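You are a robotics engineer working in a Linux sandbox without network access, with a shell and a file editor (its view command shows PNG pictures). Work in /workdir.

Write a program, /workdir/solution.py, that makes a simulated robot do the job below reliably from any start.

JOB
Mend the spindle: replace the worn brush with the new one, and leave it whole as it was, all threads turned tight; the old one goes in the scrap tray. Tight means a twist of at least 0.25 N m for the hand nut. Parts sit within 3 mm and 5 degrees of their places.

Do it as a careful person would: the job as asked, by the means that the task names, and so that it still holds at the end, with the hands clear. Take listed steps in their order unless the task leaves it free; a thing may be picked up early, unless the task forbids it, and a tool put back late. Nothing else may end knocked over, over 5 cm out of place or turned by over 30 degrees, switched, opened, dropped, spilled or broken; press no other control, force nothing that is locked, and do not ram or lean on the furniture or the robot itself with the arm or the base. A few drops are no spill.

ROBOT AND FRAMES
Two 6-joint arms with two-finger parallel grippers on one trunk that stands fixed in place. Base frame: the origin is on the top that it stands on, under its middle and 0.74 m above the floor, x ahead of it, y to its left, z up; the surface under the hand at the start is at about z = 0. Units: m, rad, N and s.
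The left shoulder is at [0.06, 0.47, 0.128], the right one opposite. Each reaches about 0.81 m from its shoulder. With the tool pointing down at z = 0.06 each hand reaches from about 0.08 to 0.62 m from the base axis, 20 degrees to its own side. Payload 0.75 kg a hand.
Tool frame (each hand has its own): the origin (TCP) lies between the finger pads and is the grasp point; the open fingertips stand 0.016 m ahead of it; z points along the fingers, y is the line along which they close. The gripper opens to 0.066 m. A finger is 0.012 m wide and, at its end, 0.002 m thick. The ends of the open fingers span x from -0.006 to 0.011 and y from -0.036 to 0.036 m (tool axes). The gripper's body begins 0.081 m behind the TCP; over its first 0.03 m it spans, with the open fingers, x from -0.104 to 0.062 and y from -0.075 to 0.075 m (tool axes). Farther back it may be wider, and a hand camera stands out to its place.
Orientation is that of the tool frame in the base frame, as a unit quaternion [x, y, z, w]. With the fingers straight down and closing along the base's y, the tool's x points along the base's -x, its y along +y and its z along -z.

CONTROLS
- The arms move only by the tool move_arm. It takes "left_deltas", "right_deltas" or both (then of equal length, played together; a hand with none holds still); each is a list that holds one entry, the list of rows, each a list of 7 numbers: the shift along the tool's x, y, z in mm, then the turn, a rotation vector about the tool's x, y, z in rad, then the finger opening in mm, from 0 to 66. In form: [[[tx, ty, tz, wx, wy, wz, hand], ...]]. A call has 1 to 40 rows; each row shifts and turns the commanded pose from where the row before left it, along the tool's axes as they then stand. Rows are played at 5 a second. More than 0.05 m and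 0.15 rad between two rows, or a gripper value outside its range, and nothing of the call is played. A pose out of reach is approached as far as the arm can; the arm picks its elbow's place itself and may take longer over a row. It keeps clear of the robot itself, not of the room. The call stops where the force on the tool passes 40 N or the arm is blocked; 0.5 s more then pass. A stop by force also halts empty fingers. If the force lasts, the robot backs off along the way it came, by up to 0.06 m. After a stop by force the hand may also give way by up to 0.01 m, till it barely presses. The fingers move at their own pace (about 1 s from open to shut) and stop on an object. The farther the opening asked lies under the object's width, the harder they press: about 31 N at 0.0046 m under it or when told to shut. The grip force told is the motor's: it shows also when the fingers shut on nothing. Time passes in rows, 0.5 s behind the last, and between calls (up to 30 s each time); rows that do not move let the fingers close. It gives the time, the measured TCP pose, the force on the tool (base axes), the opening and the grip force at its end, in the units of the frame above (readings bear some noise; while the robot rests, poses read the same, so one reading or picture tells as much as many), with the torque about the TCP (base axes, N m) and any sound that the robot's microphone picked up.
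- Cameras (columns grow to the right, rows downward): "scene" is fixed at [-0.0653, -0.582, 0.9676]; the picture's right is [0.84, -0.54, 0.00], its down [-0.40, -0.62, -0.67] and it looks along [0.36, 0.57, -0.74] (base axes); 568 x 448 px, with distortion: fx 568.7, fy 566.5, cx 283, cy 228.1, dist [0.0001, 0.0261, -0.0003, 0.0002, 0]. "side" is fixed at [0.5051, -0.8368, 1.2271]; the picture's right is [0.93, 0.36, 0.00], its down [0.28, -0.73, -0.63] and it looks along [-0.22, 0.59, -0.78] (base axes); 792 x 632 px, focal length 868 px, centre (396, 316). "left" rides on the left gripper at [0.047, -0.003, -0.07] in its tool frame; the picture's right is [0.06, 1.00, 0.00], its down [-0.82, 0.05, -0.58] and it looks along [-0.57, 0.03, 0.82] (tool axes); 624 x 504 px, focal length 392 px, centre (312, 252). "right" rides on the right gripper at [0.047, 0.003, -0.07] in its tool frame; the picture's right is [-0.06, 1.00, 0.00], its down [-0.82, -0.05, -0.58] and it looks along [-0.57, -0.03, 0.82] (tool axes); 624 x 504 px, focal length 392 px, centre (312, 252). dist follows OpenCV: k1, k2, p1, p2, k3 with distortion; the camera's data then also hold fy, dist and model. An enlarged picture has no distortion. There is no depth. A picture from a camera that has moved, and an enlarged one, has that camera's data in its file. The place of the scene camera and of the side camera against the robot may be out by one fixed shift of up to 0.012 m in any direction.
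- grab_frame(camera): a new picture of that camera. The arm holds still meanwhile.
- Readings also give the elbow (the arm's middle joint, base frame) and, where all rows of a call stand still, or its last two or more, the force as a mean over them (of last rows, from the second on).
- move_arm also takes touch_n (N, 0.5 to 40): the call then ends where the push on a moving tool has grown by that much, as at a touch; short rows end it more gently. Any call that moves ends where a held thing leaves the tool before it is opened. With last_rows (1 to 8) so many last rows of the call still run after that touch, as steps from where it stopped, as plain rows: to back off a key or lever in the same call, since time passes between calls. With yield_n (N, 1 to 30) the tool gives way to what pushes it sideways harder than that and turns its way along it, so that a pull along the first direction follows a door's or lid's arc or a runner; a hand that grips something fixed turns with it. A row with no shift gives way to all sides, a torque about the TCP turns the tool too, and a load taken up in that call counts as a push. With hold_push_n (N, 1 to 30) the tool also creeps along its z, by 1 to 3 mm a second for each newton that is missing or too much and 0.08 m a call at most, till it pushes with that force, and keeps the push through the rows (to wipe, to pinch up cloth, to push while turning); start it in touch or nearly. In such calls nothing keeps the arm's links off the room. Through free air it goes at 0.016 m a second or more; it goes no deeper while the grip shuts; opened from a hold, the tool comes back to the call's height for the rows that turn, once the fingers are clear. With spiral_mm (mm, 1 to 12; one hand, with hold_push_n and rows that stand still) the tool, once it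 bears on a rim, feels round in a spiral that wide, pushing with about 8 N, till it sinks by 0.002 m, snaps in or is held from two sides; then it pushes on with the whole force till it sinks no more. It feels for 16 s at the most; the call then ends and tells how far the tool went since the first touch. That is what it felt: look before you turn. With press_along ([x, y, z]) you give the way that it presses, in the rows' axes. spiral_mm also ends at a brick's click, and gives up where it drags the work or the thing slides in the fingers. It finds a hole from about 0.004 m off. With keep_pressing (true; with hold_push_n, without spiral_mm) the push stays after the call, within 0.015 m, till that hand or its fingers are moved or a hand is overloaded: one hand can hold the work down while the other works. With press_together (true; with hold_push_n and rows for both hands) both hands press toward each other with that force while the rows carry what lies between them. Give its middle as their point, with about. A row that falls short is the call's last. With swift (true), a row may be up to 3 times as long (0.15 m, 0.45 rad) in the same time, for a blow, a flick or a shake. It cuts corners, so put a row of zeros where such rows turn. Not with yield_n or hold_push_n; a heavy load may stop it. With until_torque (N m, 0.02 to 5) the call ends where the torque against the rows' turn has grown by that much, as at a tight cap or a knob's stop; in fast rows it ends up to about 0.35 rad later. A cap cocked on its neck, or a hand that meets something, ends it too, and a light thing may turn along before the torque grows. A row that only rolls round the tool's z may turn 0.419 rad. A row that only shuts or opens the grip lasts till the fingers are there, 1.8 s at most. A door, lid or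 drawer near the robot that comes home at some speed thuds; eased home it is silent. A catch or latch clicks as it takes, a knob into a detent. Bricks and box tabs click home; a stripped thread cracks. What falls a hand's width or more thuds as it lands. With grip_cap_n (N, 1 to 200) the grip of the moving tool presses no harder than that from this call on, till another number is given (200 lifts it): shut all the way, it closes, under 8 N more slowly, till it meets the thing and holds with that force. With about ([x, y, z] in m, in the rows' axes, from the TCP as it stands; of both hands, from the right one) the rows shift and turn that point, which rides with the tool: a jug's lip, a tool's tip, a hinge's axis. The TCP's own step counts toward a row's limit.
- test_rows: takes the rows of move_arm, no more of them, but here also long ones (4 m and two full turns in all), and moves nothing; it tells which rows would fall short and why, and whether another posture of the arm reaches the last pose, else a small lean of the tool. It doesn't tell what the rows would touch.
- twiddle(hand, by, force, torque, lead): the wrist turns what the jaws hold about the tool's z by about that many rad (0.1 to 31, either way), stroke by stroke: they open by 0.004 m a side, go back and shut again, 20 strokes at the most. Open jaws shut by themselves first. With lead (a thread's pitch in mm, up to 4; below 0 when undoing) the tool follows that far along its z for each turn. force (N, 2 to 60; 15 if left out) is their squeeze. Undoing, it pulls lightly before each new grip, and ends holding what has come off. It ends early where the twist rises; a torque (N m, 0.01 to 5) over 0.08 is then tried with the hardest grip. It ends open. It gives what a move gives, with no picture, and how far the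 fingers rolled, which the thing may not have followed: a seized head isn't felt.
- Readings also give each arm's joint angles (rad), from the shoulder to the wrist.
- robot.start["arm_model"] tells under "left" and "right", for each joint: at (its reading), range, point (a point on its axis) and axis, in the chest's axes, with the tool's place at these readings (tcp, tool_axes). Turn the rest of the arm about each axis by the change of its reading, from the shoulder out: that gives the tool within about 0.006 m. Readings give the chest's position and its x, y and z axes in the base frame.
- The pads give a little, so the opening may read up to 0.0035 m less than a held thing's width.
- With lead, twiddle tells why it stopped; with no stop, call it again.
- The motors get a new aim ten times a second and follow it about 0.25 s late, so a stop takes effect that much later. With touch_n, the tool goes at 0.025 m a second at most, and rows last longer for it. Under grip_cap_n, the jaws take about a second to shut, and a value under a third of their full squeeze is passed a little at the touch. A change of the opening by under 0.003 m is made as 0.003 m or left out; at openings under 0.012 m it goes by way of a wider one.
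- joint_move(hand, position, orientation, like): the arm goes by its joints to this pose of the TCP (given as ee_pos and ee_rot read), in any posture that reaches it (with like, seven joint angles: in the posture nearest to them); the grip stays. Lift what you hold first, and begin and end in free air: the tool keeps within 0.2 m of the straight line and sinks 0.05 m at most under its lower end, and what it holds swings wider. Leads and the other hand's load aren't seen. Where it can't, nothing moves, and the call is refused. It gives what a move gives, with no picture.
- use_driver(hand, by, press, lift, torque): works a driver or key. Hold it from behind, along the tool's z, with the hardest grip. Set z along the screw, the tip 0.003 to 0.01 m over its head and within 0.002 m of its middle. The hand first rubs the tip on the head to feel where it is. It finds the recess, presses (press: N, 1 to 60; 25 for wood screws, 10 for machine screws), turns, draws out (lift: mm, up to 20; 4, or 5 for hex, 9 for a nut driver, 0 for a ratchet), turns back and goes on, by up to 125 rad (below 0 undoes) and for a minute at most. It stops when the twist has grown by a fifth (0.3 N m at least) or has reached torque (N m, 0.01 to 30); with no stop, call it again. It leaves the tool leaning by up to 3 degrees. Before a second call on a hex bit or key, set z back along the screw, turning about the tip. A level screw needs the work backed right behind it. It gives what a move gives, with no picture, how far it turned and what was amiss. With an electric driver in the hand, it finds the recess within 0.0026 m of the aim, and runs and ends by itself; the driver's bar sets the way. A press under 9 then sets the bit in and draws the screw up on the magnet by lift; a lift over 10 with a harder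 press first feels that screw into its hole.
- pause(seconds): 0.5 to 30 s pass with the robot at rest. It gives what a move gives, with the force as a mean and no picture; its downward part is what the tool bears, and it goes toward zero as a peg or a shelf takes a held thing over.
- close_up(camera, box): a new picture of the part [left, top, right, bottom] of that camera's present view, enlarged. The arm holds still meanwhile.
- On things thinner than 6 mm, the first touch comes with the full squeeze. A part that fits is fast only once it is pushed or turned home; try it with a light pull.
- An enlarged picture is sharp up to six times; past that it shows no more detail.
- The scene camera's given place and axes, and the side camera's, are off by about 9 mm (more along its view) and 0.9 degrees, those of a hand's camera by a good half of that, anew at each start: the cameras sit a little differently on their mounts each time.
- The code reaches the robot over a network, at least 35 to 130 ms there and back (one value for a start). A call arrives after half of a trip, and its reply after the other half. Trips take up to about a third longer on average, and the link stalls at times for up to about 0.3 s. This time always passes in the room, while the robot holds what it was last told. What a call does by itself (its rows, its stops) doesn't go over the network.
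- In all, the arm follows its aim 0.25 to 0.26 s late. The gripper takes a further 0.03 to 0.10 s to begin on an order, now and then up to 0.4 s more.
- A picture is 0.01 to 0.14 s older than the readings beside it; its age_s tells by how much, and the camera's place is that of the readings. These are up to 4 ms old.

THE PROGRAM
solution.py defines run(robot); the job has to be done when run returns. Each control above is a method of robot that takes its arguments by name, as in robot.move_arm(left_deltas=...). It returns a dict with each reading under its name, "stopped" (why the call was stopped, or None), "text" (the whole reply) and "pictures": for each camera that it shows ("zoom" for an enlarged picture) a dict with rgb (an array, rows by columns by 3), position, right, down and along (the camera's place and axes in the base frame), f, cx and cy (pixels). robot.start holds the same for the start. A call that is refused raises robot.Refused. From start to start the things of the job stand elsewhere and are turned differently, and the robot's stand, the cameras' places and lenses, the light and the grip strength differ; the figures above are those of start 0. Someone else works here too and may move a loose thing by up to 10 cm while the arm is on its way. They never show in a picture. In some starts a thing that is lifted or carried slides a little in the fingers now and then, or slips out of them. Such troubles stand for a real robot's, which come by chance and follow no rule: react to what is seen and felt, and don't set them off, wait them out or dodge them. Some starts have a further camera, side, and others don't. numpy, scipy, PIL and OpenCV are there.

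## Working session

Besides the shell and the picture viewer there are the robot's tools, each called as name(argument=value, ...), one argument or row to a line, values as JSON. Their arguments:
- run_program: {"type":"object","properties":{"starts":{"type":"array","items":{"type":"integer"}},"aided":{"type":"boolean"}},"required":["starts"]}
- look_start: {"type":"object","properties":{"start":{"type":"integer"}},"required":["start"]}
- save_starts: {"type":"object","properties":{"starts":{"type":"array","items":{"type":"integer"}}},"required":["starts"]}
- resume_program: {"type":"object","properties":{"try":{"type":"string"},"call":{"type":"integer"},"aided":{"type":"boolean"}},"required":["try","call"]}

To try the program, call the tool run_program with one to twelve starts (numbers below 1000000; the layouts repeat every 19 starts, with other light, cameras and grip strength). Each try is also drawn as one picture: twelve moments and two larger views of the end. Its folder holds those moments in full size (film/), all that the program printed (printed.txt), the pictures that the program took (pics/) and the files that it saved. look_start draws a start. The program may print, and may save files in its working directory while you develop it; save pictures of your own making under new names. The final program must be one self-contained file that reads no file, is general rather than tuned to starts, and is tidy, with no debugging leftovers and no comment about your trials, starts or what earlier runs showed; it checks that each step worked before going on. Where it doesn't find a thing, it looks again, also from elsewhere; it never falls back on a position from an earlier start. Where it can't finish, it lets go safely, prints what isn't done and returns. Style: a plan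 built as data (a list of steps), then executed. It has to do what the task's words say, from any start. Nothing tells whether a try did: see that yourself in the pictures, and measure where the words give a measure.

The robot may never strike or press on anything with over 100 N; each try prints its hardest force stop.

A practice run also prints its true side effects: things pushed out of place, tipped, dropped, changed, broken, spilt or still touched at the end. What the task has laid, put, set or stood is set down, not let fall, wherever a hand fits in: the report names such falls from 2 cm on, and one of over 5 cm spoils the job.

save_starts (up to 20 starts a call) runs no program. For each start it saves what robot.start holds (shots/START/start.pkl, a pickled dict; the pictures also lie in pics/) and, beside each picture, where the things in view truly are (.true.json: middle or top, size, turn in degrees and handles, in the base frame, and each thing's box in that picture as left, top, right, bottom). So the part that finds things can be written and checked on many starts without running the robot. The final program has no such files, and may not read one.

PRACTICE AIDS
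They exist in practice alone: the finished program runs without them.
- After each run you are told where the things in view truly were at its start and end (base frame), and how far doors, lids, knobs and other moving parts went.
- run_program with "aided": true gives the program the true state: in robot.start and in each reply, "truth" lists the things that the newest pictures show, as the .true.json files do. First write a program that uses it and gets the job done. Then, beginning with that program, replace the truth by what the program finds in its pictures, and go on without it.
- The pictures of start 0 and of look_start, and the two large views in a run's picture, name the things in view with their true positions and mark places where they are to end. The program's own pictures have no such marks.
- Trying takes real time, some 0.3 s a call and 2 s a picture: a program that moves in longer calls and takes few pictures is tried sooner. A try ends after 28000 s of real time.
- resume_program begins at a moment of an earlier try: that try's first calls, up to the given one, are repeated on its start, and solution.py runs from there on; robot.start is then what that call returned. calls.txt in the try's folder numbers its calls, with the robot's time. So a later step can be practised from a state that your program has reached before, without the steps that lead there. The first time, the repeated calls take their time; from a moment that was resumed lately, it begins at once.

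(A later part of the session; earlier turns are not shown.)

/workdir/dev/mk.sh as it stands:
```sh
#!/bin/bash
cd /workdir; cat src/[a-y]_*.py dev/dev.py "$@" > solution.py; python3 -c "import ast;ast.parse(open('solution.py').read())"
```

run_program(
  starts=[62,63,64,65,66,67,68,69,70,71,72,73],
)

```text
start 62: the program ran to its end; ended at 814 s after 375 calls; force stops 0; side effects: none; picture: runs/034_start62/film.png
truly, at the start (base frame, m): new brush middle [0.212, 0.074, 0.016], turned -5.0 degrees; felt disc middle [0.28, 0.2, 0.1], turned -90.0 degrees; cotton mop middle [0.28, 0.2, 0.131], turned -90.0 degrees; clamp flange middle [0.28, 0.2, 0.155], turned -90.0 degrees; hand nut middle [0.28, 0.2, 0.174], turned -90.0 degrees; worn brush middle [0.28, 0.2, 0.056], turned -90.0 degrees; scrap tray top [0.254, -0.217, 0.004], turned -52.0 degrees; leaflet middle [0.586, 0.333, 0.133], turned -108.0 degrees; scrap tray middle [0.254, -0.217, 0.013], turned -52.0 degrees
truly, at the end (base frame, m): new brush middle [0.28, 0.201, 0.056], turned -32.0 degrees; felt disc middle [0.28, 0.199, 0.101], turned -118.0 degrees; cotton mop middle [0.28, 0.2, 0.131], turned -79.0 degrees; clamp flange middle [0.28, 0.2, 0.155], turned -90.0 degrees; hand nut middle [0.28, 0.2, 0.174], turned -58.0 degrees; worn brush middle [0.259, -0.215, 0.02], turned -69.0 degrees; scrap tray top [0.254, -0.217, 0.004], turned -52.0 degrees; scrap tray middle [0.254, -0.217, 0.013], turned -52.0 degrees
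Trying to put on the felt disc: the felt disc slipped out of the fingers.
The spindle is mended.

start 63: the program ran to its end; ended at 755 s after 369 calls; force stops 0; side effects: none; picture: runs/034_start63/film.png
truly, at the start (base frame, m): new brush middle [0.257, -0.015, 0.016], turned -116.0 degrees; felt disc middle [0.28, 0.15, 0.1], turned -90.0 degrees; cotton mop middle [0.28, 0.15, 0.131], turned -90.0 degrees; clamp flange middle [0.28, 0.15, 0.155], turned -90.0 degrees; hand nut middle [0.28, 0.15, 0.174], turned -90.0 degrees; worn brush middle [0.28, 0.15, 0.056], turned -90.0 degrees; scrap tray top [0.31, -0.206, 0.004], turned 30.0 degrees; leaflet middle [0.503, 0.278, 0.133], turned -83.0 degrees; scrap tray middle [0.31, -0.206, 0.013], turned 30.0 degrees
truly, at the end (base frame, m): new brush middle [0.28, 0.151, 0.056], turned -116.0 degrees; felt disc middle [0.28, 0.15, 0.101], turned -89.0 degrees; cotton mop middle [0.28, 0.15, 0.131], turned -89.0 degrees; clamp flange middle [0.28, 0.15, 0.155], turned -76.0 degrees; hand nut middle [0.28, 0.15, 0.174], turned -15.0 degrees; worn brush middle [0.309, -0.201, 0.02], turned -112.0 degrees; scrap tray top [0.31, -0.206, 0.004], turned 30.0 degrees; scrap tray middle [0.31, -0.206, 0.013], turned 30.0 degrees; leaflet middle [0.503, 0.278, 0.133], turned -83.0 degrees
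Trying to put the worn brush in the scrap tray: the worn brush slipped out of the fingers.
The spindle is mended.

start 64: the program ran to its end; ended at 753 s after 383 calls; force stops 0; side effects: none; picture: runs/034_start64/film.png
truly, at the start (base frame, m): new brush middle [0.319, -0.258, 0.016], turned -3.0 degrees; felt disc middle [0.28, 0.1, 0.1], turned -90.0 degrees; cotton mop middle [0.28, 0.1, 0.131], turned -90.0 degrees; clamp flange middle [0.28, 0.1, 0.155], turned -90.0 degrees; hand nut middle [0.28, 0.1, 0.174], turned -90.0 degrees; worn brush middle [0.28, 0.1, 0.056], turned -90.0 degrees; scrap tray top [0.234, -0.073, 0.004], turned -137.0 degrees; scrap tray middle [0.234, -0.073, 0.013], turned -137.0 degrees; leaflet middle [0.544, -0.014, 0.133], turned -103.0 degrees
truly, at the end (base frame, m): new brush middle [0.28, 0.101, 0.056], turned 17.0 degrees; felt disc middle [0.28, 0.1, 0.101], turned -89.0 degrees; cotton mop middle [0.28, 0.1, 0.131], turned -89.0 degrees; clamp flange middle [0.28, 0.101, 0.155], turned -81.0 degrees; hand nut middle [0.28, 0.1, 0.174], turned -65.0 degrees; worn brush middle [0.236, -0.067, 0.02], turned -89.0 degrees; scrap tray top [0.234, -0.073, 0.004], turned -137.0 degrees; scrap tray middle [0.234, -0.073, 0.013], turned -137.0 degrees
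The spindle is mended.

start 65: the program ran to its end; ended at 761 s after 371 calls; force stops 0; side effects: none; picture: runs/034_start65/film.png
truly, at the start (base frame, m): new brush middle [0.245, 0.022, 0.016], turned 102.0 degrees; felt disc middle [0.28, 0.15, 0.1], turned -90.0 degrees; cotton mop middle [0.28, 0.15, 0.131], turned -90.0 degrees; clamp flange middle [0.28, 0.15, 0.155], turned -90.0 degrees; hand nut middle [0.28, 0.15, 0.174], turned -90.0 degrees; worn brush middle [0.28, 0.15, 0.056], turned -90.0 degrees; scrap tray top [0.44, -0.225, 0.004], turned -90.0 degrees; leaflet middle [0.561, 0.117, 0.133], turned -95.0 degrees; scrap tray middle [0.44, -0.225, 0.013], turned -90.0 degrees
truly, at the end (base frame, m): new brush middle [0.28, 0.151, 0.056], turned 98.0 degrees; felt disc middle [0.28, 0.15, 0.101], turned -83.0 degrees; cotton mop middle [0.28, 0.15, 0.131], turned -86.0 degrees; clamp flange middle [0.28, 0.15, 0.155], turned -76.0 degrees; hand nut middle [0.28, 0.15, 0.174], turned -60.0 degrees; worn brush middle [0.445, -0.222, 0.02], turned -116.0 degrees; scrap tray top [0.44, -0.225, 0.004], turned -90.0 degrees; scrap tray middle [0.44, -0.225, 0.013], turned -90.0 degrees
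The spindle is mended.

start 66: the program ran to its end; ended at 790 s after 392 calls; force stops 0; side effects: none; picture: runs/034_start66/film.png
truly, at the start (base frame, m): new brush middle [0.235, -0.048, 0.016], turned -58.0 degrees; felt disc middle [0.28, 0.15, 0.1], turned -90.0 degrees; cotton mop middle [0.28, 0.15, 0.131], turned -90.0 degrees; clamp flange middle [0.28, 0.15, 0.155], turned -90.0 degrees; hand nut middle [0.28, 0.15, 0.174], turned -90.0 degrees; worn brush middle [0.28, 0.15, 0.056], turned -90.0 degrees; scrap tray top [0.315, -0.267, 0.004], turned 39.0 degrees; leaflet middle [0.505, 0.173, 0.133], turned -108.0 degrees; scrap tray middle [0.315, -0.267, 0.013], turned 39.0 degrees
truly, at the end (base frame, m): new brush middle [0.28, 0.151, 0.056], turned -69.0 degrees; felt disc middle [0.28, 0.15, 0.101], turned -128.0 degrees; cotton mop middle [0.28, 0.15, 0.131], turned -88.0 degrees; clamp flange middle [0.28, 0.15, 0.155], turned -89.0 degrees; hand nut middle [0.28, 0.15, 0.174], turned -61.0 degrees; worn brush middle [0.317, -0.26, 0.02], turned -114.0 degrees; scrap tray top [0.315, -0.267, 0.004], turned 39.0 degrees; scrap tray middle [0.315, -0.267, 0.013], turned 39.0 degrees; leaflet middle [0.505, 0.173, 0.133], turned -108.0 degrees
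Trying to put on the felt disc: the fingers did not close on the felt disc.
The spindle is mended.

start 67: the program ran to its end; ended at 740 s after 366 calls; force stops 0; side effects: none; picture: runs/034_start67/film.png
truly, at the start (base frame, m): new brush middle [0.215, -0.02, 0.016], turned -83.0 degrees; felt disc middle [0.18, 0.15, 0.1], turned -90.0 degrees; cotton mop middle [0.18, 0.15, 0.131], turned -90.0 degrees; clamp flange middle [0.18, 0.15, 0.155], turned -90.0 degrees; hand nut middle [0.18, 0.15, 0.174], turned -90.0 degrees; worn brush middle [0.18, 0.15, 0.056], turned -90.0 degrees; scrap tray top [0.143, -0.256, 0.004], turned -18.0 degrees; leaflet middle [0.509, 0.25, 0.133], turned -86.0 degrees; scrap tray middle [0.143, -0.256, 0.013], turned -18.0 degrees
truly, at the end (base frame, m): new brush middle [0.18, 0.151, 0.056], turned -50.0 degrees; felt disc middle [0.18, 0.15, 0.101], turned -89.0 degrees; cotton mop middle [0.18, 0.15, 0.131], turned -90.0 degrees; clamp flange middle [0.18, 0.15, 0.155], turned -91.0 degrees; hand nut middle [0.18, 0.15, 0.174], turned -119.0 degrees; worn brush middle [0.144, -0.252, 0.02], turned -74.0 degrees; scrap tray top [0.143, -0.256, 0.004], turned -18.0 degrees; scrap tray middle [0.143, -0.256, 0.013], turned -18.0 degrees
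The spindle is mended.

start 68: the program ran to its end; ended at 761 s after 365 calls; force stops 0; side effects: none; picture: runs/034_start68/film.png
truly, at the start (base frame, m): new brush middle [0.257, -0.03, 0.016], turned 128.0 degrees; felt disc middle [0.28, 0.2, 0.1], turned -90.0 degrees; cotton mop middle [0.28, 0.2, 0.131], turned -90.0 degrees; clamp flange middle [0.28, 0.2, 0.155], turned -90.0 degrees; hand nut middle [0.28, 0.2, 0.174], turned -90.0 degrees; worn brush middle [0.28, 0.2, 0.056], turned -90.0 degrees; scrap tray top [0.44, -0.175, 0.004], turned -90.0 degrees; leaflet middle [0.509, 0.17, 0.133], turned -78.0 degrees
truly, at the end (base frame, m): new brush middle [0.28, 0.201, 0.056], turned 129.0 degrees; felt disc middle [0.28, 0.199, 0.101], turned -85.0 degrees; cotton mop middle [0.28, 0.2, 0.131], turned -90.0 degrees; clamp flange middle [0.28, 0.2, 0.155], turned -89.0 degrees; hand nut middle [0.28, 0.2, 0.174], turned -56.0 degrees; worn brush middle [0.448, -0.17, 0.02], turned -93.0 degrees; scrap tray top [0.44, -0.175, 0.004], turned -90.0 degrees; leaflet middle [0.509, 0.17, 0.133], turned -78.0 degrees
The spindle is mended.

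start 69: the program ran to its end; ended at 683 s after 360 calls; force stops 0; side effects: none; picture: runs/034_start69/film.png
truly, at the start (base frame, m): new brush middle [0.351, -0.013, 0.016], turned -12.0 degrees; felt disc middle [0.28, 0.1, 0.1], turned -90.0 degrees; cotton mop middle [0.28, 0.1, 0.131], turned -90.0 degrees; clamp flange middle [0.28, 0.1, 0.155], turned -90.0 degrees; hand nut middle [0.28, 0.1, 0.174], turned -90.0 degrees; worn brush middle [0.28, 0.1, 0.056], turned -90.0 degrees; scrap tray top [0.2, -0.205, 0.004], turned -77.0 degrees; scrap tray middle [0.2, -0.205, 0.013], turned -77.0 degrees; leaflet middle [0.578, 0.035, 0.133], turned -90.0 degrees
truly, at the end (base frame, m): new brush middle [0.28, 0.101, 0.056], turned -1.0 degrees; felt disc middle [0.28, 0.1, 0.101], turned -87.0 degrees; cotton mop middle [0.28, 0.1, 0.131], turned -87.0 degrees; clamp flange middle [0.28, 0.1, 0.155], turned -82.0 degrees; hand nut middle [0.28, 0.1, 0.174], turned -66.0 degrees; worn brush middle [0.202, -0.198, 0.02], turned -82.0 degrees; scrap tray top [0.2, -0.205, 0.004], turned -77.0 degrees; scrap tray middle [0.2, -0.205, 0.013], turned -77.0 degrees
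The spindle is mended.

start 70: the program ran to its end; ended at 740 s after 374 calls; force stops 0; side effects: none; picture: runs/034_start70/film.png
truly, at the start (base frame, m): new brush middle [0.085, -0.163, 0.016], turned 70.0 degrees; felt disc middle [0.28, 0.15, 0.1], turned -90.0 degrees; cotton mop middle [0.28, 0.15, 0.131], turned -90.0 degrees; clamp flange middle [0.28, 0.15, 0.155], turned -90.0 degrees; hand nut middle [0.28, 0.15, 0.174], turned -90.0 degrees; worn brush middle [0.28, 0.15, 0.056], turned -90.0 degrees; scrap tray top [0.44, -0.225, 0.004], turned -90.0 degrees; leaflet middle [0.582, 0.103, 0.133], turned -95.0 degrees; scrap tray middle [0.44, -0.225, 0.013], turned -90.0 degrees
truly, at the end (base frame, m): new brush middle [0.28, 0.151, 0.056], turned 19.0 degrees; felt disc middle [0.28, 0.15, 0.101], turned -88.0 degrees; cotton mop middle [0.28, 0.15, 0.131], turned -88.0 degrees; clamp flange middle [0.28, 0.15, 0.155], turned -124.0 degrees; hand nut middle [0.28, 0.15, 0.174], turned -63.0 degrees; worn brush middle [0.447, -0.222, 0.02], turned -125.0 degrees; scrap tray top [0.44, -0.225, 0.004], turned -90.0 degrees
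Trying to put on the clamp flange: the fingers did not close on the clamp flange.
The spindle is mended.

start 71: the program ran to its end; ended at 748 s after 368 calls; force stops 0; side effects: none; picture: runs/034_start71/film.png
truly, at the start (base frame, m): new brush middle [0.199, -0.062, 0.016], turned -144.0 degrees; felt disc middle [0.28, 0.15, 0.1], turned -90.0 degrees; cotton mop middle [0.28, 0.15, 0.131], turned -90.0 degrees; clamp flange middle [0.28, 0.15, 0.155], turned -90.0 degrees; hand nut middle [0.28, 0.15, 0.174], turned -90.0 degrees; worn brush middle [0.28, 0.15, 0.056], turned -90.0 degrees; scrap tray top [0.44, -0.225, 0.004], turned -90.0 degrees; leaflet middle [0.521, 0.125, 0.133], turned -90.0 degrees; scrap tray middle [0.44, -0.225, 0.013], turned -90.0 degrees
truly, at the end (base frame, m): new brush middle [0.28, 0.151, 0.056], turned -149.0 degrees; felt disc middle [0.28, 0.15, 0.101], turned -87.0 degrees; cotton mop middle [0.28, 0.15, 0.131], turned -89.0 degrees; clamp flange middle [0.28, 0.15, 0.155], turned -79.0 degrees; hand nut middle [0.28, 0.15, 0.174], turned -62.0 degrees; worn brush middle [0.444, -0.221, 0.02], turned -126.0 degrees; scrap tray top [0.44, -0.225, 0.004], turned -90.0 degrees; scrap tray middle [0.44, -0.225, 0.013], turned -90.0 degrees
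The spindle is mended.

start 72: the program ran to its end; ended at 784 s after 379 calls; force stops 0; side effects: none; picture: runs/034_start72/film.png
truly, at the start (base frame, m): new brush middle [0.315, 0.024, 0.016], turned -98.0 degrees; felt disc middle [0.23, 0.1, 0.1], turned -90.0 degrees; cotton mop middle [0.23, 0.1, 0.131], turned -90.0 degrees; clamp flange middle [0.23, 0.1, 0.155], turned -90.0 degrees; hand nut middle [0.23, 0.1, 0.174], turned -90.0 degrees; worn brush middle [0.23, 0.1, 0.056], turned -90.0 degrees; scrap tray top [0.39, -0.275, 0.004], turned -90.0 degrees; leaflet middle [0.492, 0.23, 0.133], turned -88.0 degrees; scrap tray middle [0.39, -0.275, 0.013], turned -90.0 degrees
truly, at the end (base frame, m): new brush middle [0.23, 0.1, 0.056], turned -89.0 degrees; felt disc middle [0.23, 0.1, 0.101], turned -87.0 degrees; cotton mop middle [0.23, 0.1, 0.131], turned -89.0 degrees; clamp flange middle [0.23, 0.1, 0.155], turned -87.0 degrees; hand nut middle [0.23, 0.1, 0.174], turned -72.0 degrees; worn brush middle [0.396, -0.271, 0.02], turned -132.0 degrees; scrap tray top [0.39, -0.275, 0.004], turned -90.0 degrees; scrap tray middle [0.39, -0.275, 0.013], turned -90.0 degrees; leaflet middle [0.492, 0.23, 0.133], turned -88.0 degrees
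The spindle is mended.

start 73: the program ran to its end; ended at 802 s after 394 calls; force stops 0; side effects: none; picture: runs/034_start73/film.png
truly, at the start (base frame, m): new brush middle [0.186, -0.096, 0.016], turned -150.0 degrees; felt disc middle [0.28, 0.15, 0.1], turned -90.0 degrees; cotton mop middle [0.28, 0.15, 0.131], turned -90.0 degrees; clamp flange middle [0.28, 0.15, 0.155], turned -90.0 degrees; hand nut middle [0.28, 0.15, 0.174], turned -90.0 degrees; worn brush middle [0.28, 0.15, 0.056], turned -90.0 degrees; scrap tray top [0.44, -0.225, 0.004], turned -90.0 degrees; leaflet middle [0.507, 0.119, 0.133], turned -80.0 degrees; scrap tray middle [0.44, -0.225, 0.013], turned -90.0 degrees
truly, at the end (base frame, m): new brush middle [0.28, 0.151, 0.056], turned -161.0 degrees; felt disc middle [0.28, 0.15, 0.101], turned -89.0 degrees; cotton mop middle [0.28, 0.149, 0.131], turned -86.0 degrees; clamp flange middle [0.28, 0.15, 0.155], turned -78.0 degrees; hand nut middle [0.28, 0.15, 0.174], turned -106.0 degrees; worn brush middle [0.446, -0.223, 0.02], turned -131.0 degrees; scrap tray top [0.44, -0.225, 0.004], turned -90.0 degrees
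Trying to put on the spacer: the fingers did not close on the spacer.
Trying to put on the cotton mop: the cotton mop slipped out of the fingers.
The spindle is mended.
```

View /workdir/runs/034_start62/film.png

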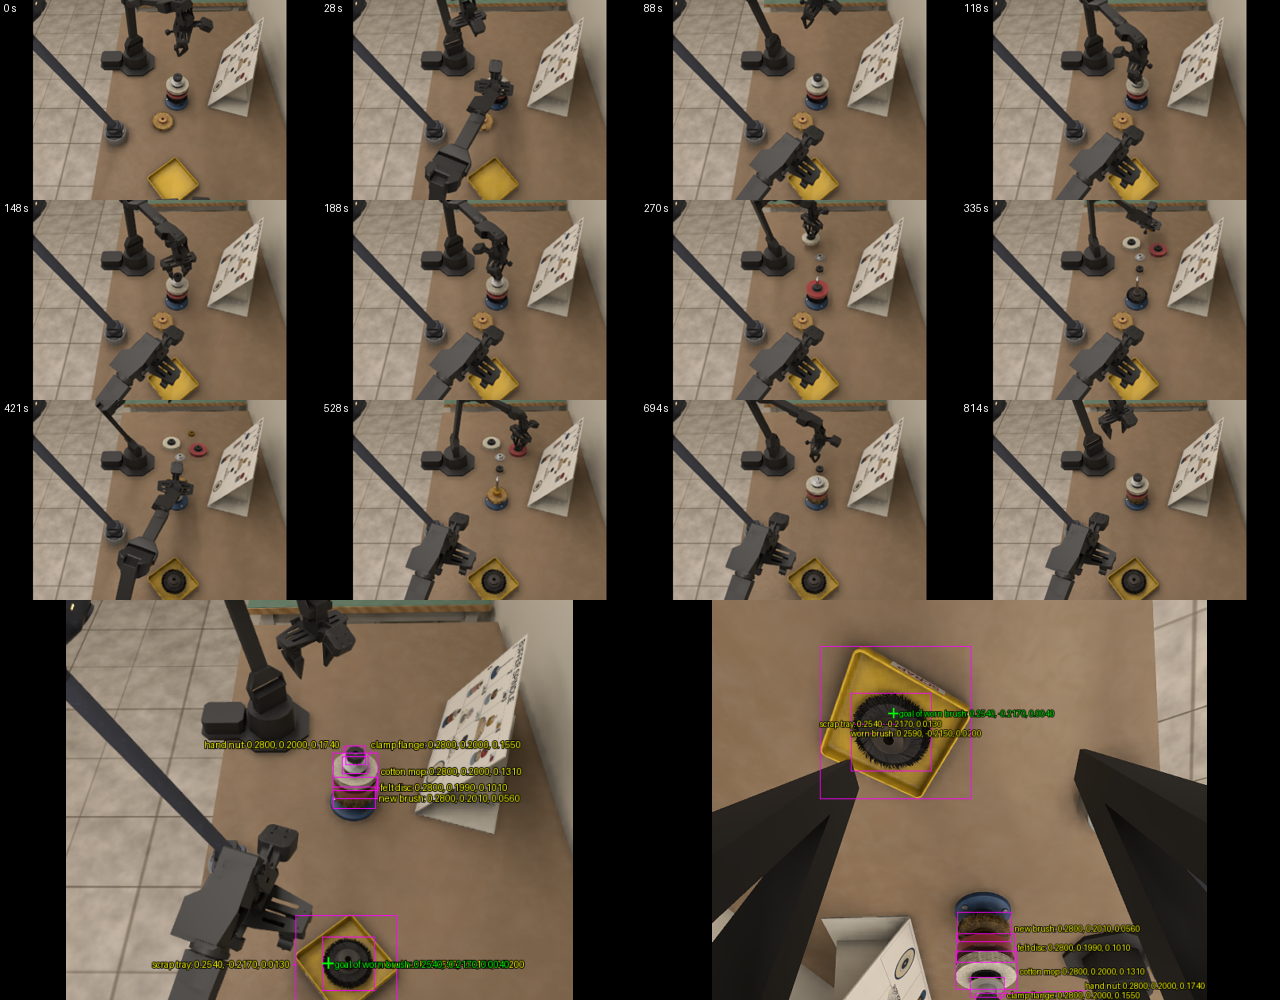

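View /workdir/runs/034_start63/film.png

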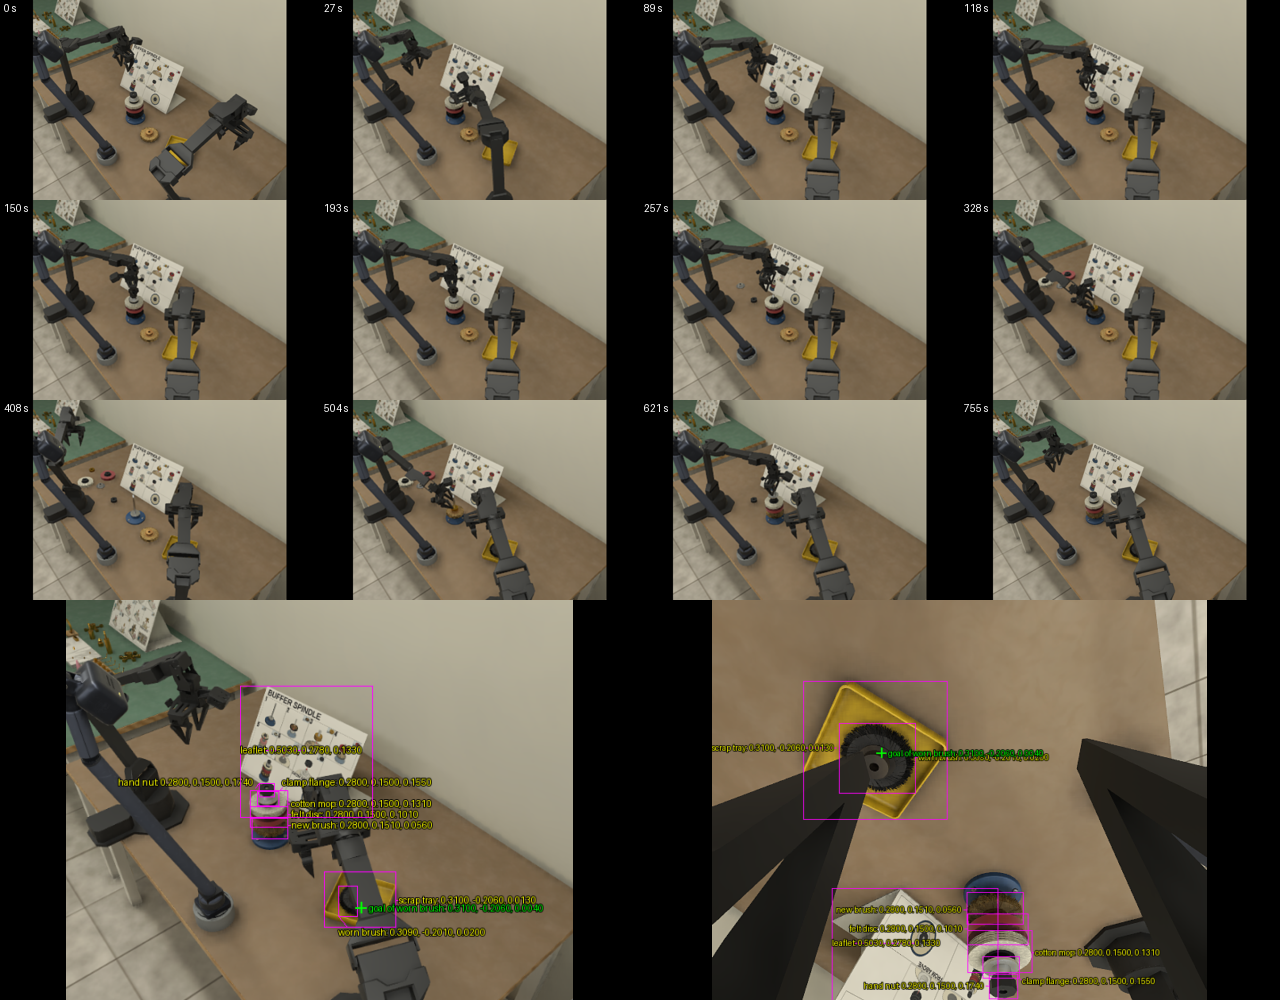

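run_program(
  starts=[74,75,76,77,78,79,80,81,82,83,84,85],
)

```text
start 74: the program ran to its end; ended at 754 s after 386 calls; force stops 0; side effects: none; picture: runs/035_start74/film.png
truly, at the start (base frame, m): new brush middle [0.211, 0.005, 0.016], turned 142.0 degrees; felt disc middle [0.28, 0.15, 0.1], turned -90.0 degrees; cotton mop middle [0.28, 0.15, 0.131], turned -90.0 degrees; clamp flange middle [0.28, 0.15, 0.155], turned -90.0 degrees; hand nut middle [0.28, 0.15, 0.174], turned -90.0 degrees; worn brush middle [0.28, 0.15, 0.056], turned -90.0 degrees; scrap tray top [0.24, -0.192, 0.004], turned -95.0 degrees; leaflet middle [0.528, 0.108, 0.133], turned -107.0 degrees; scrap tray middle [0.24, -0.192, 0.013], turned -95.0 degrees
truly, at the end (base frame, m): new brush middle [0.28, 0.15, 0.056], turned 153.0 degrees; felt disc middle [0.281, 0.15, 0.101], turned -88.0 degrees; cotton mop middle [0.28, 0.15, 0.131], turned -89.0 degrees; clamp flange middle [0.28, 0.151, 0.155], turned -122.0 degrees; hand nut middle [0.28, 0.15, 0.174], turned -64.0 degrees; worn brush middle [0.243, -0.187, 0.02], turned -92.0 degrees; scrap tray top [0.24, -0.192, 0.004], turned -95.0 degrees; scrap tray middle [0.24, -0.192, 0.013], turned -95.0 degrees
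Trying to put on the clamp flange: the fingers did not close on the clamp flange.
The spindle is mended.

start 75: the program ran to its end; ended at 943 s after 430 calls; force stops 0; side effects: none; picture: runs/035_start75/film.png
truly, at the start (base frame, m): new brush middle [0.21, -0.09, 0.016], turned 79.0 degrees; felt disc middle [0.28, 0.15, 0.1], turned -90.0 degrees; cotton mop middle [0.28, 0.15, 0.131], turned -90.0 degrees; clamp flange middle [0.28, 0.15, 0.155], turned -90.0 degrees; hand nut middle [0.28, 0.15, 0.174], turned -90.0 degrees; worn brush middle [0.28, 0.15, 0.056], turned -90.0 degrees; scrap tray top [0.44, -0.225, 0.004], turned -90.0 degrees; leaflet middle [0.505, 0.18, 0.133], turned -76.0 degrees; scrap tray middle [0.44, -0.225, 0.013], turned -90.0 degrees
truly, at the end (base frame, m): new brush middle [0.28, 0.151, 0.056], turned 62.0 degrees; felt disc middle [0.28, 0.149, 0.101], turned -63.0 degrees; cotton mop middle [0.28, 0.15, 0.131], turned -90.0 degrees; clamp flange middle [0.28, 0.151, 0.155], turned -79.0 degrees; hand nut middle [0.28, 0.15, 0.174], turned -61.0 degrees; worn brush middle [0.443, -0.226, 0.02], turned -124.0 degrees; scrap tray top [0.44, -0.225, 0.004], turned -90.0 degrees; leaflet middle [0.505, 0.18, 0.133], turned -76.0 degrees
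Trying to take off the hand nut: the hand nut slipped out of the fingers.
Trying to start the hand nut on its thread: the fingers did not close on the hand nut.
Trying to start the hand nut on its thread: the fingers did not close on the hand nut.
Trying to start the hand nut on its thread: the left hand fell short of [0.21 0.51 0.05].
Trying to start the hand nut on its thread: the left hand fell short of [0.21 0.51 0.03].
The spindle is mended.

start 76: the program ran to its end; ended at 757 s after 370 calls; force stops 0; side effects: none; picture: runs/035_start76/film.png
truly, at the start (base frame, m): new brush middle [0.178, -0.146, 0.016], turned 81.0 degrees; felt disc middle [0.28, 0.2, 0.1], turned -90.0 degrees; cotton mop middle [0.28, 0.2, 0.131], turned -90.0 degrees; clamp flange middle [0.28, 0.2, 0.155], turned -90.0 degrees; hand nut middle [0.28, 0.2, 0.174], turned -90.0 degrees; worn brush middle [0.28, 0.2, 0.056], turned -90.0 degrees; scrap tray top [0.44, -0.175, 0.004], turned -90.0 degrees; leaflet middle [0.546, 0.352, 0.133], turned -78.0 degrees
truly, at the end (base frame, m): new brush middle [0.28, 0.2, 0.056], turned 48.0 degrees; felt disc middle [0.28, 0.2, 0.101], turned -89.0 degrees; cotton mop middle [0.28, 0.2, 0.131], turned -126.0 degrees; clamp flange middle [0.28, 0.2, 0.155], turned -98.0 degrees; hand nut middle [0.28, 0.2, 0.174], turned -11.0 degrees; worn brush middle [0.449, -0.162, 0.02], turned -101.0 degrees; scrap tray top [0.44, -0.175, 0.004], turned -90.0 degrees; leaflet middle [0.546, 0.352, 0.133], turned -78.0 degrees
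Trying to put on the cotton mop: the fingers did not close on the cotton mop.
The spindle is mended.

start 77: the program ran to its end; ended at 779 s after 369 calls; force stops 0; side effects: none; picture: runs/035_start77/film.png
truly, at the start (base frame, m): new brush middle [0.124, -0.074, 0.016], turned 75.0 degrees; felt disc middle [0.23, 0.15, 0.1], turned -90.0 degrees; cotton mop middle [0.23, 0.15, 0.131], turned -90.0 degrees; clamp flange middle [0.23, 0.15, 0.155], turned -90.0 degrees; hand nut middle [0.23, 0.15, 0.174], turned -90.0 degrees; worn brush middle [0.23, 0.15, 0.056], turned -90.0 degrees; scrap tray top [0.39, -0.225, 0.004], turned -90.0 degrees; leaflet middle [0.491, 0.306, 0.133], turned -71.0 degrees; scrap tray middle [0.39, -0.225, 0.013], turned -90.0 degrees
truly, at the end (base frame, m): new brush middle [0.23, 0.15, 0.056], turned 68.0 degrees; felt disc middle [0.23, 0.149, 0.101], turned -87.0 degrees; cotton mop middle [0.231, 0.15, 0.131], turned -89.0 degrees; clamp flange middle [0.23, 0.15, 0.155], turned -67.0 degrees; hand nut middle [0.23, 0.15, 0.174], turned -67.0 degrees; worn brush middle [0.393, -0.222, 0.02], turned -128.0 degrees; scrap tray top [0.39, -0.225, 0.004], turned -90.0 degrees; leaflet middle [0.491, 0.306, 0.133], turned -71.0 degrees; scrap tray middle [0.39, -0.225, 0.013], turned -90.0 degrees
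The spindle is mended.

start 78: the program ran to its end; ended at 751 s after 371 calls; force stops 0; side effects: none; picture: runs/035_start78/film.png
truly, at the start (base frame, m): new brush middle [0.325, 0.06, 0.016], turned -37.0 degrees; felt disc middle [0.23, 0.2, 0.1], turned -90.0 degrees; cotton mop middle [0.23, 0.2, 0.131], turned -90.0 degrees; clamp flange middle [0.23, 0.2, 0.155], turned -90.0 degrees; hand nut middle [0.23, 0.2, 0.174], turned -90.0 degrees; worn brush middle [0.23, 0.2, 0.056], turned -90.0 degrees; scrap tray top [0.39, -0.175, 0.004], turned -90.0 degrees; leaflet middle [0.6, 0.108, 0.133], turned -88.0 degrees; scrap tray middle [0.39, -0.175, 0.013], turned -90.0 degrees
truly, at the end (base frame, m): new brush middle [0.23, 0.2, 0.056], turned -32.0 degrees; felt disc middle [0.23, 0.2, 0.101], turned -87.0 degrees; cotton mop middle [0.23, 0.2, 0.131], turned -99.0 degrees; clamp flange middle [0.23, 0.199, 0.155], turned -80.0 degrees; hand nut middle [0.23, 0.2, 0.174], turned -62.0 degrees; worn brush middle [0.393, -0.172, 0.02], turned -98.0 degrees; scrap tray top [0.39, -0.175, 0.004], turned -90.0 degrees; scrap tray middle [0.39, -0.175, 0.013], turned -90.0 degrees
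The spindle is mended.

start 79: the program ran to its end; ended at 723 s after 377 calls; force stops 0; side effects: none; picture: runs/035_start79/film.png
truly, at the start (base frame, m): new brush middle [0.285, -0.194, 0.016], turned 135.0 degrees; felt disc middle [0.28, 0.15, 0.1], turned -90.0 degrees; cotton mop middle [0.28, 0.15, 0.131], turned -90.0 degrees; clamp flange middle [0.28, 0.15, 0.155], turned -90.0 degrees; hand nut middle [0.28, 0.15, 0.174], turned -90.0 degrees; worn brush middle [0.28, 0.15, 0.056], turned -90.0 degrees; scrap tray top [0.316, -0.014, 0.004], turned -75.0 degrees; scrap tray middle [0.316, -0.014, 0.013], turned -75.0 degrees; leaflet middle [0.592, 0.16, 0.133], turned -96.0 degrees
truly, at the end (base frame, m): new brush middle [0.28, 0.15, 0.056], turned 138.0 degrees; felt disc middle [0.28, 0.149, 0.101], turned -46.0 degrees; cotton mop middle [0.28, 0.15, 0.131], turned -90.0 degrees; clamp flange middle [0.28, 0.15, 0.155], turned -79.0 degrees; hand nut middle [0.28, 0.15, 0.174], turned -64.0 degrees; worn brush middle [0.317, -0.008, 0.02], turned -91.0 degrees; scrap tray top [0.316, -0.014, 0.004], turned -75.0 degrees
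The spindle is mended.

start 80: the program ran to its end; ended at 733 s after 381 calls; force stops 0; side effects: none; picture: runs/035_start80/film.png
truly, at the start (base frame, m): new brush middle [0.307, -0.217, 0.016], turned 39.0 degrees; felt disc middle [0.23, 0.2, 0.1], turned -90.0 degrees; cotton mop middle [0.23, 0.2, 0.131], turned -90.0 degrees; clamp flange middle [0.23, 0.2, 0.155], turned -90.0 degrees; hand nut middle [0.23, 0.2, 0.174], turned -90.0 degrees; worn brush middle [0.23, 0.2, 0.056], turned -90.0 degrees; scrap tray top [0.255, -0.008, 0.004], turned 147.0 degrees; leaflet middle [0.541, 0.092, 0.133], turned -102.0 degrees; scrap tray middle [0.255, -0.008, 0.013], turned 147.0 degrees
truly, at the end (base frame, m): new brush middle [0.23, 0.2, 0.056], turned 51.0 degrees; felt disc middle [0.23, 0.2, 0.101], turned -86.0 degrees; cotton mop middle [0.23, 0.2, 0.131], turned -90.0 degrees; clamp flange middle [0.23, 0.2, 0.155], turned -80.0 degrees; hand nut middle [0.23, 0.2, 0.174], turned -64.0 degrees; worn brush middle [0.259, -0.003, 0.02], turned -90.0 degrees; scrap tray top [0.255, -0.008, 0.004], turned 147.0 degrees; scrap tray middle [0.255, -0.008, 0.013], turned 147.0 degrees
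The spindle is mended.

start 81: the program ran to its end; ended at 776 s after 383 calls; force stops 0; side effects: none; picture: runs/035_start81/film.png
truly, at the start (base frame, m): new brush middle [0.212, 0.074, 0.016], turned -5.0 degrees; felt disc middle [0.28, 0.2, 0.1], turned -90.0 degrees; cotton mop middle [0.28, 0.2, 0.131], turned -90.0 degrees; clamp flange middle [0.28, 0.2, 0.155], turned -90.0 degrees; hand nut middle [0.28, 0.2, 0.174], turned -90.0 degrees; worn brush middle [0.28, 0.2, 0.056], turned -90.0 degrees; scrap tray top [0.254, -0.217, 0.004], turned -52.0 degrees; leaflet middle [0.586, 0.333, 0.133], turned -108.0 degrees; scrap tray middle [0.254, -0.217, 0.013], turned -52.0 degrees
truly, at the end (base frame, m): new brush middle [0.28, 0.201, 0.056], turned -41.0 degrees; felt disc middle [0.28, 0.2, 0.101], turned -159.0 degrees; cotton mop middle [0.28, 0.2, 0.131], turned -91.0 degrees; clamp flange middle [0.28, 0.2, 0.155], turned -90.0 degrees; hand nut middle [0.28, 0.2, 0.174], turned -57.0 degrees; worn brush middle [0.262, -0.211, 0.02], turned -71.0 degrees; scrap tray top [0.254, -0.217, 0.004], turned -52.0 degrees; scrap tray middle [0.254, -0.217, 0.013], turned -52.0 degrees
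Trying to put on the felt disc: the fingers did not close on the felt disc.
The spindle is mended.

start 82: the program ran to its end; ended at 742 s after 364 calls; force stops 0; side effects: none; picture: runs/035_start82/film.png
truly, at the start (base frame, m): new brush middle [0.257, -0.015, 0.016], turned -116.0 degrees; felt disc middle [0.28, 0.15, 0.1], turned -90.0 degrees; cotton mop middle [0.28, 0.15, 0.131], turned -90.0 degrees; clamp flange middle [0.28, 0.15, 0.155], turned -90.0 degrees; hand nut middle [0.28, 0.15, 0.174], turned -90.0 degrees; worn brush middle [0.28, 0.15, 0.056], turned -90.0 degrees; scrap tray top [0.31, -0.206, 0.004], turned 30.0 degrees; leaflet middle [0.503, 0.278, 0.133], turned -83.0 degrees; scrap tray middle [0.31, -0.206, 0.013], turned 30.0 degrees
truly, at the end (base frame, m): new brush middle [0.28, 0.15, 0.056], turned -115.0 degrees; felt disc middle [0.28, 0.15, 0.101], turned -89.0 degrees; cotton mop middle [0.28, 0.15, 0.131], turned -84.0 degrees; clamp flange middle [0.28, 0.15, 0.155], turned -87.0 degrees; hand nut middle [0.28, 0.15, 0.174], turned -16.0 degrees; worn brush middle [0.312, -0.201, 0.02], turned -113.0 degrees; scrap tray top [0.31, -0.206, 0.004], turned 30.0 degrees; scrap tray middle [0.31, -0.206, 0.013], turned 30.0 degrees; leaflet middle [0.503, 0.278, 0.133], turned -83.0 degrees
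The spindle is mended.

start 83: the program ran to its end; ended at 753 s after 373 calls; force stops 0; side effects: none; picture: runs/035_start83/film.png
truly, at the start (base frame, m): new brush middle [0.319, -0.258, 0.016], turned -3.0 degrees; felt disc middle [0.28, 0.1, 0.1], turned -90.0 degrees; cotton mop middle [0.28, 0.1, 0.131], turned -90.0 degrees; clamp flange middle [0.28, 0.1, 0.155], turned -90.0 degrees; hand nut middle [0.28, 0.1, 0.174], turned -90.0 degrees; worn brush middle [0.28, 0.1, 0.056], turned -90.0 degrees; scrap tray top [0.234, -0.073, 0.004], turned -137.0 degrees; scrap tray middle [0.234, -0.073, 0.013], turned -137.0 degrees; leaflet middle [0.544, -0.014, 0.133], turned -103.0 degrees
truly, at the end (base frame, m): new brush middle [0.28, 0.1, 0.056], turned 16.0 degrees; felt disc middle [0.28, 0.1, 0.101], turned -85.0 degrees; cotton mop middle [0.28, 0.1, 0.131], turned -89.0 degrees; clamp flange middle [0.28, 0.101, 0.155], turned -83.0 degrees; hand nut middle [0.28, 0.1, 0.174], turned -66.0 degrees; worn brush middle [0.235, -0.065, 0.02], turned -89.0 degrees; scrap tray top [0.234, -0.073, 0.004], turned -137.0 degrees; scrap tray middle [0.234, -0.073, 0.013], turned -137.0 degrees
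The spindle is mended.

start 84: the program ran to its end; ended at 735 s after 369 calls; force stops 0; side effects: none; picture: runs/035_start84/film.png
truly, at the start (base frame, m): new brush middle [0.245, 0.022, 0.016], turned 102.0 degrees; felt disc middle [0.28, 0.15, 0.1], turned -90.0 degrees; cotton mop middle [0.28, 0.15, 0.131], turned -90.0 degrees; clamp flange middle [0.28, 0.15, 0.155], turned -90.0 degrees; hand nut middle [0.28, 0.15, 0.174], turned -90.0 degrees; worn brush middle [0.28, 0.15, 0.056], turned -90.0 degrees; scrap tray top [0.44, -0.225, 0.004], turned -90.0 degrees; leaflet middle [0.561, 0.117, 0.133], turned -95.0 degrees; scrap tray middle [0.44, -0.225, 0.013], turned -90.0 degrees
truly, at the end (base frame, m): new brush middle [0.28, 0.151, 0.056], turned 95.0 degrees; felt disc middle [0.28, 0.15, 0.101], turned -90.0 degrees; cotton mop middle [0.28, 0.15, 0.131], turned -89.0 degrees; clamp flange middle [0.28, 0.15, 0.155], turned -121.0 degrees; hand nut middle [0.28, 0.15, 0.174], turned -61.0 degrees; worn brush middle [0.446, -0.221, 0.02], turned -120.0 degrees; scrap tray top [0.44, -0.225, 0.004], turned -90.0 degrees; scrap tray middle [0.44, -0.225, 0.013], turned -90.0 degrees
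Trying to put on the clamp flange: the fingers did not close on the clamp flange.
The spindle is mended.

start 85: the program ran to its end; ended at 1129 s after 449 calls; force stops 0; side effects: none; picture: runs/035_start85/film.png
truly, at the start (base frame, m): new brush middle [0.235, -0.048, 0.016], turned -58.0 degrees; felt disc middle [0.28, 0.15, 0.1], turned -90.0 degrees; cotton mop middle [0.28, 0.15, 0.131], turned -90.0 degrees; clamp flange middle [0.28, 0.15, 0.155], turned -90.0 degrees; hand nut middle [0.28, 0.15, 0.174], turned -90.0 degrees; worn brush middle [0.28, 0.15, 0.056], turned -90.0 degrees; scrap tray top [0.315, -0.267, 0.004], turned 39.0 degrees; leaflet middle [0.505, 0.173, 0.133], turned -108.0 degrees; scrap tray middle [0.315, -0.267, 0.013], turned 39.0 degrees
truly, at the end (base frame, m): new brush middle [0.28, 0.151, 0.056], turned -56.0 degrees; felt disc middle [0.28, 0.15, 0.101], turned -92.0 degrees; cotton mop middle [0.28, 0.15, 0.132], turned -91.0 degrees; clamp flange middle [0.28, 0.15, 0.156], turned -77.0 degrees; hand nut middle [0.168, 0.409, 0.019], turned -117.0 degrees; worn brush middle [0.316, -0.261, 0.02], turned -113.0 degrees; scrap tray top [0.315, -0.267, 0.004], turned 39.0 degrees; scrap tray middle [0.315, -0.267, 0.013], turned 39.0 degrees
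Trying to put on the spacer: the spacer slipped out of the fingers.
Trying to start the hand nut on its thread: the hand nut slipped out of the fingers.
Trying to start the hand nut on its thread: the fingers did not close on the hand nut.
Trying to start the hand nut on its thread: the fingers did not close on the hand nut.
Trying to start the hand nut on its thread: the fingers did not close on the hand nut.
Trying to start the hand nut on its thread: the fingers did not close on the hand nut.
Trying to start the hand nut on its thread: the fingers did not close on the hand nut.
Trying to start the hand nut on its thread: the fingers did not close on the hand nut.
Trying to start the hand nut on its thread: the left hand fell short of [0.17 0.42 0.05].
Not done: start the hand nut on its thread; turn the hand nut tight; check the spindle and draw the hands back.
```

```bash
cd /workdir && ls runs/035_start85/pics | grep png | tail -40 | tr '\n' ' '; python3 - <<'E'
import glob,cv2,numpy as np
for run,n,out in(('035_start85',30,'a'),('035_start75',30,'b')):
    fs=sorted(glob.glob(f'/workdir/runs/{run}/pics/*.png'))[-n:]
    ims=[]
    for f in fs:
        im=cv2.resize(cv2.imread(f),(260,210)); cv2.putText(im,f.split('/')[-1],(3,14),0,0.45,(0,255,255),1); ims.append(im)
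    cv2.imwrite(f'/workdir/tmp/{out}.jpg',np.vstack([np.hstack(ims[i:i+6]) for i in range(0,n,6)]))
E
```

```text
337_zoom.png 339_zoom.png 348_zoom.png 360_zoom.png 362_zoom.png 373_left.png 375_zoom.png 378_left.png 380_zoom.png 382_zoom.png 393_left.png 395_zoom.png 397_left.png 400_zoom.png 402_zoom.png 412_left.png 414_zoom.png 417_left.png 419_zoom.png 421_zoom.png 431_left.png 434_zoom.png 436_left.png 438_zoom.png 440_zoom.png 451_left.png 453_zoom.png 455_left.png 458_zoom.png 460_zoom.png 470_left.png 472_zoom.png 475_left.png 477_zoom.png 479_zoom.png 489_left.png 491_zoom.png 494_left.png 496_zoom.png 498_zoom.png 
```

View /workdir/tmp/a.jpg

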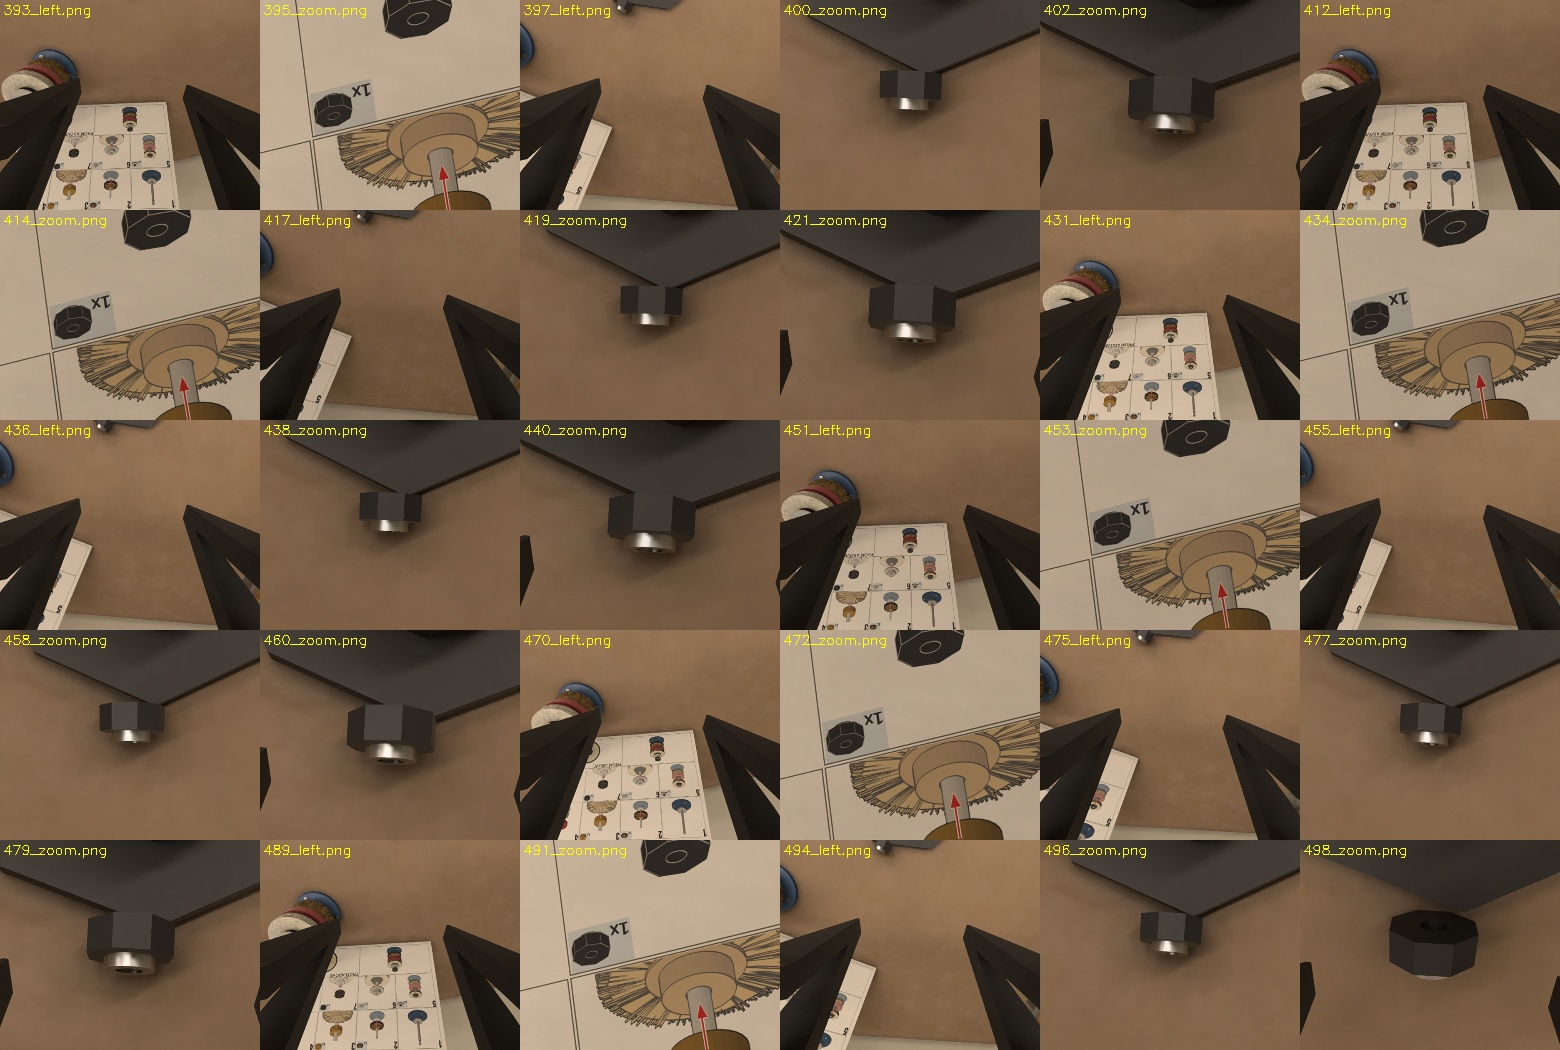

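```bash
cd /workdir && dev/mk.sh dev/e7.py
```

```text
(no output)
```

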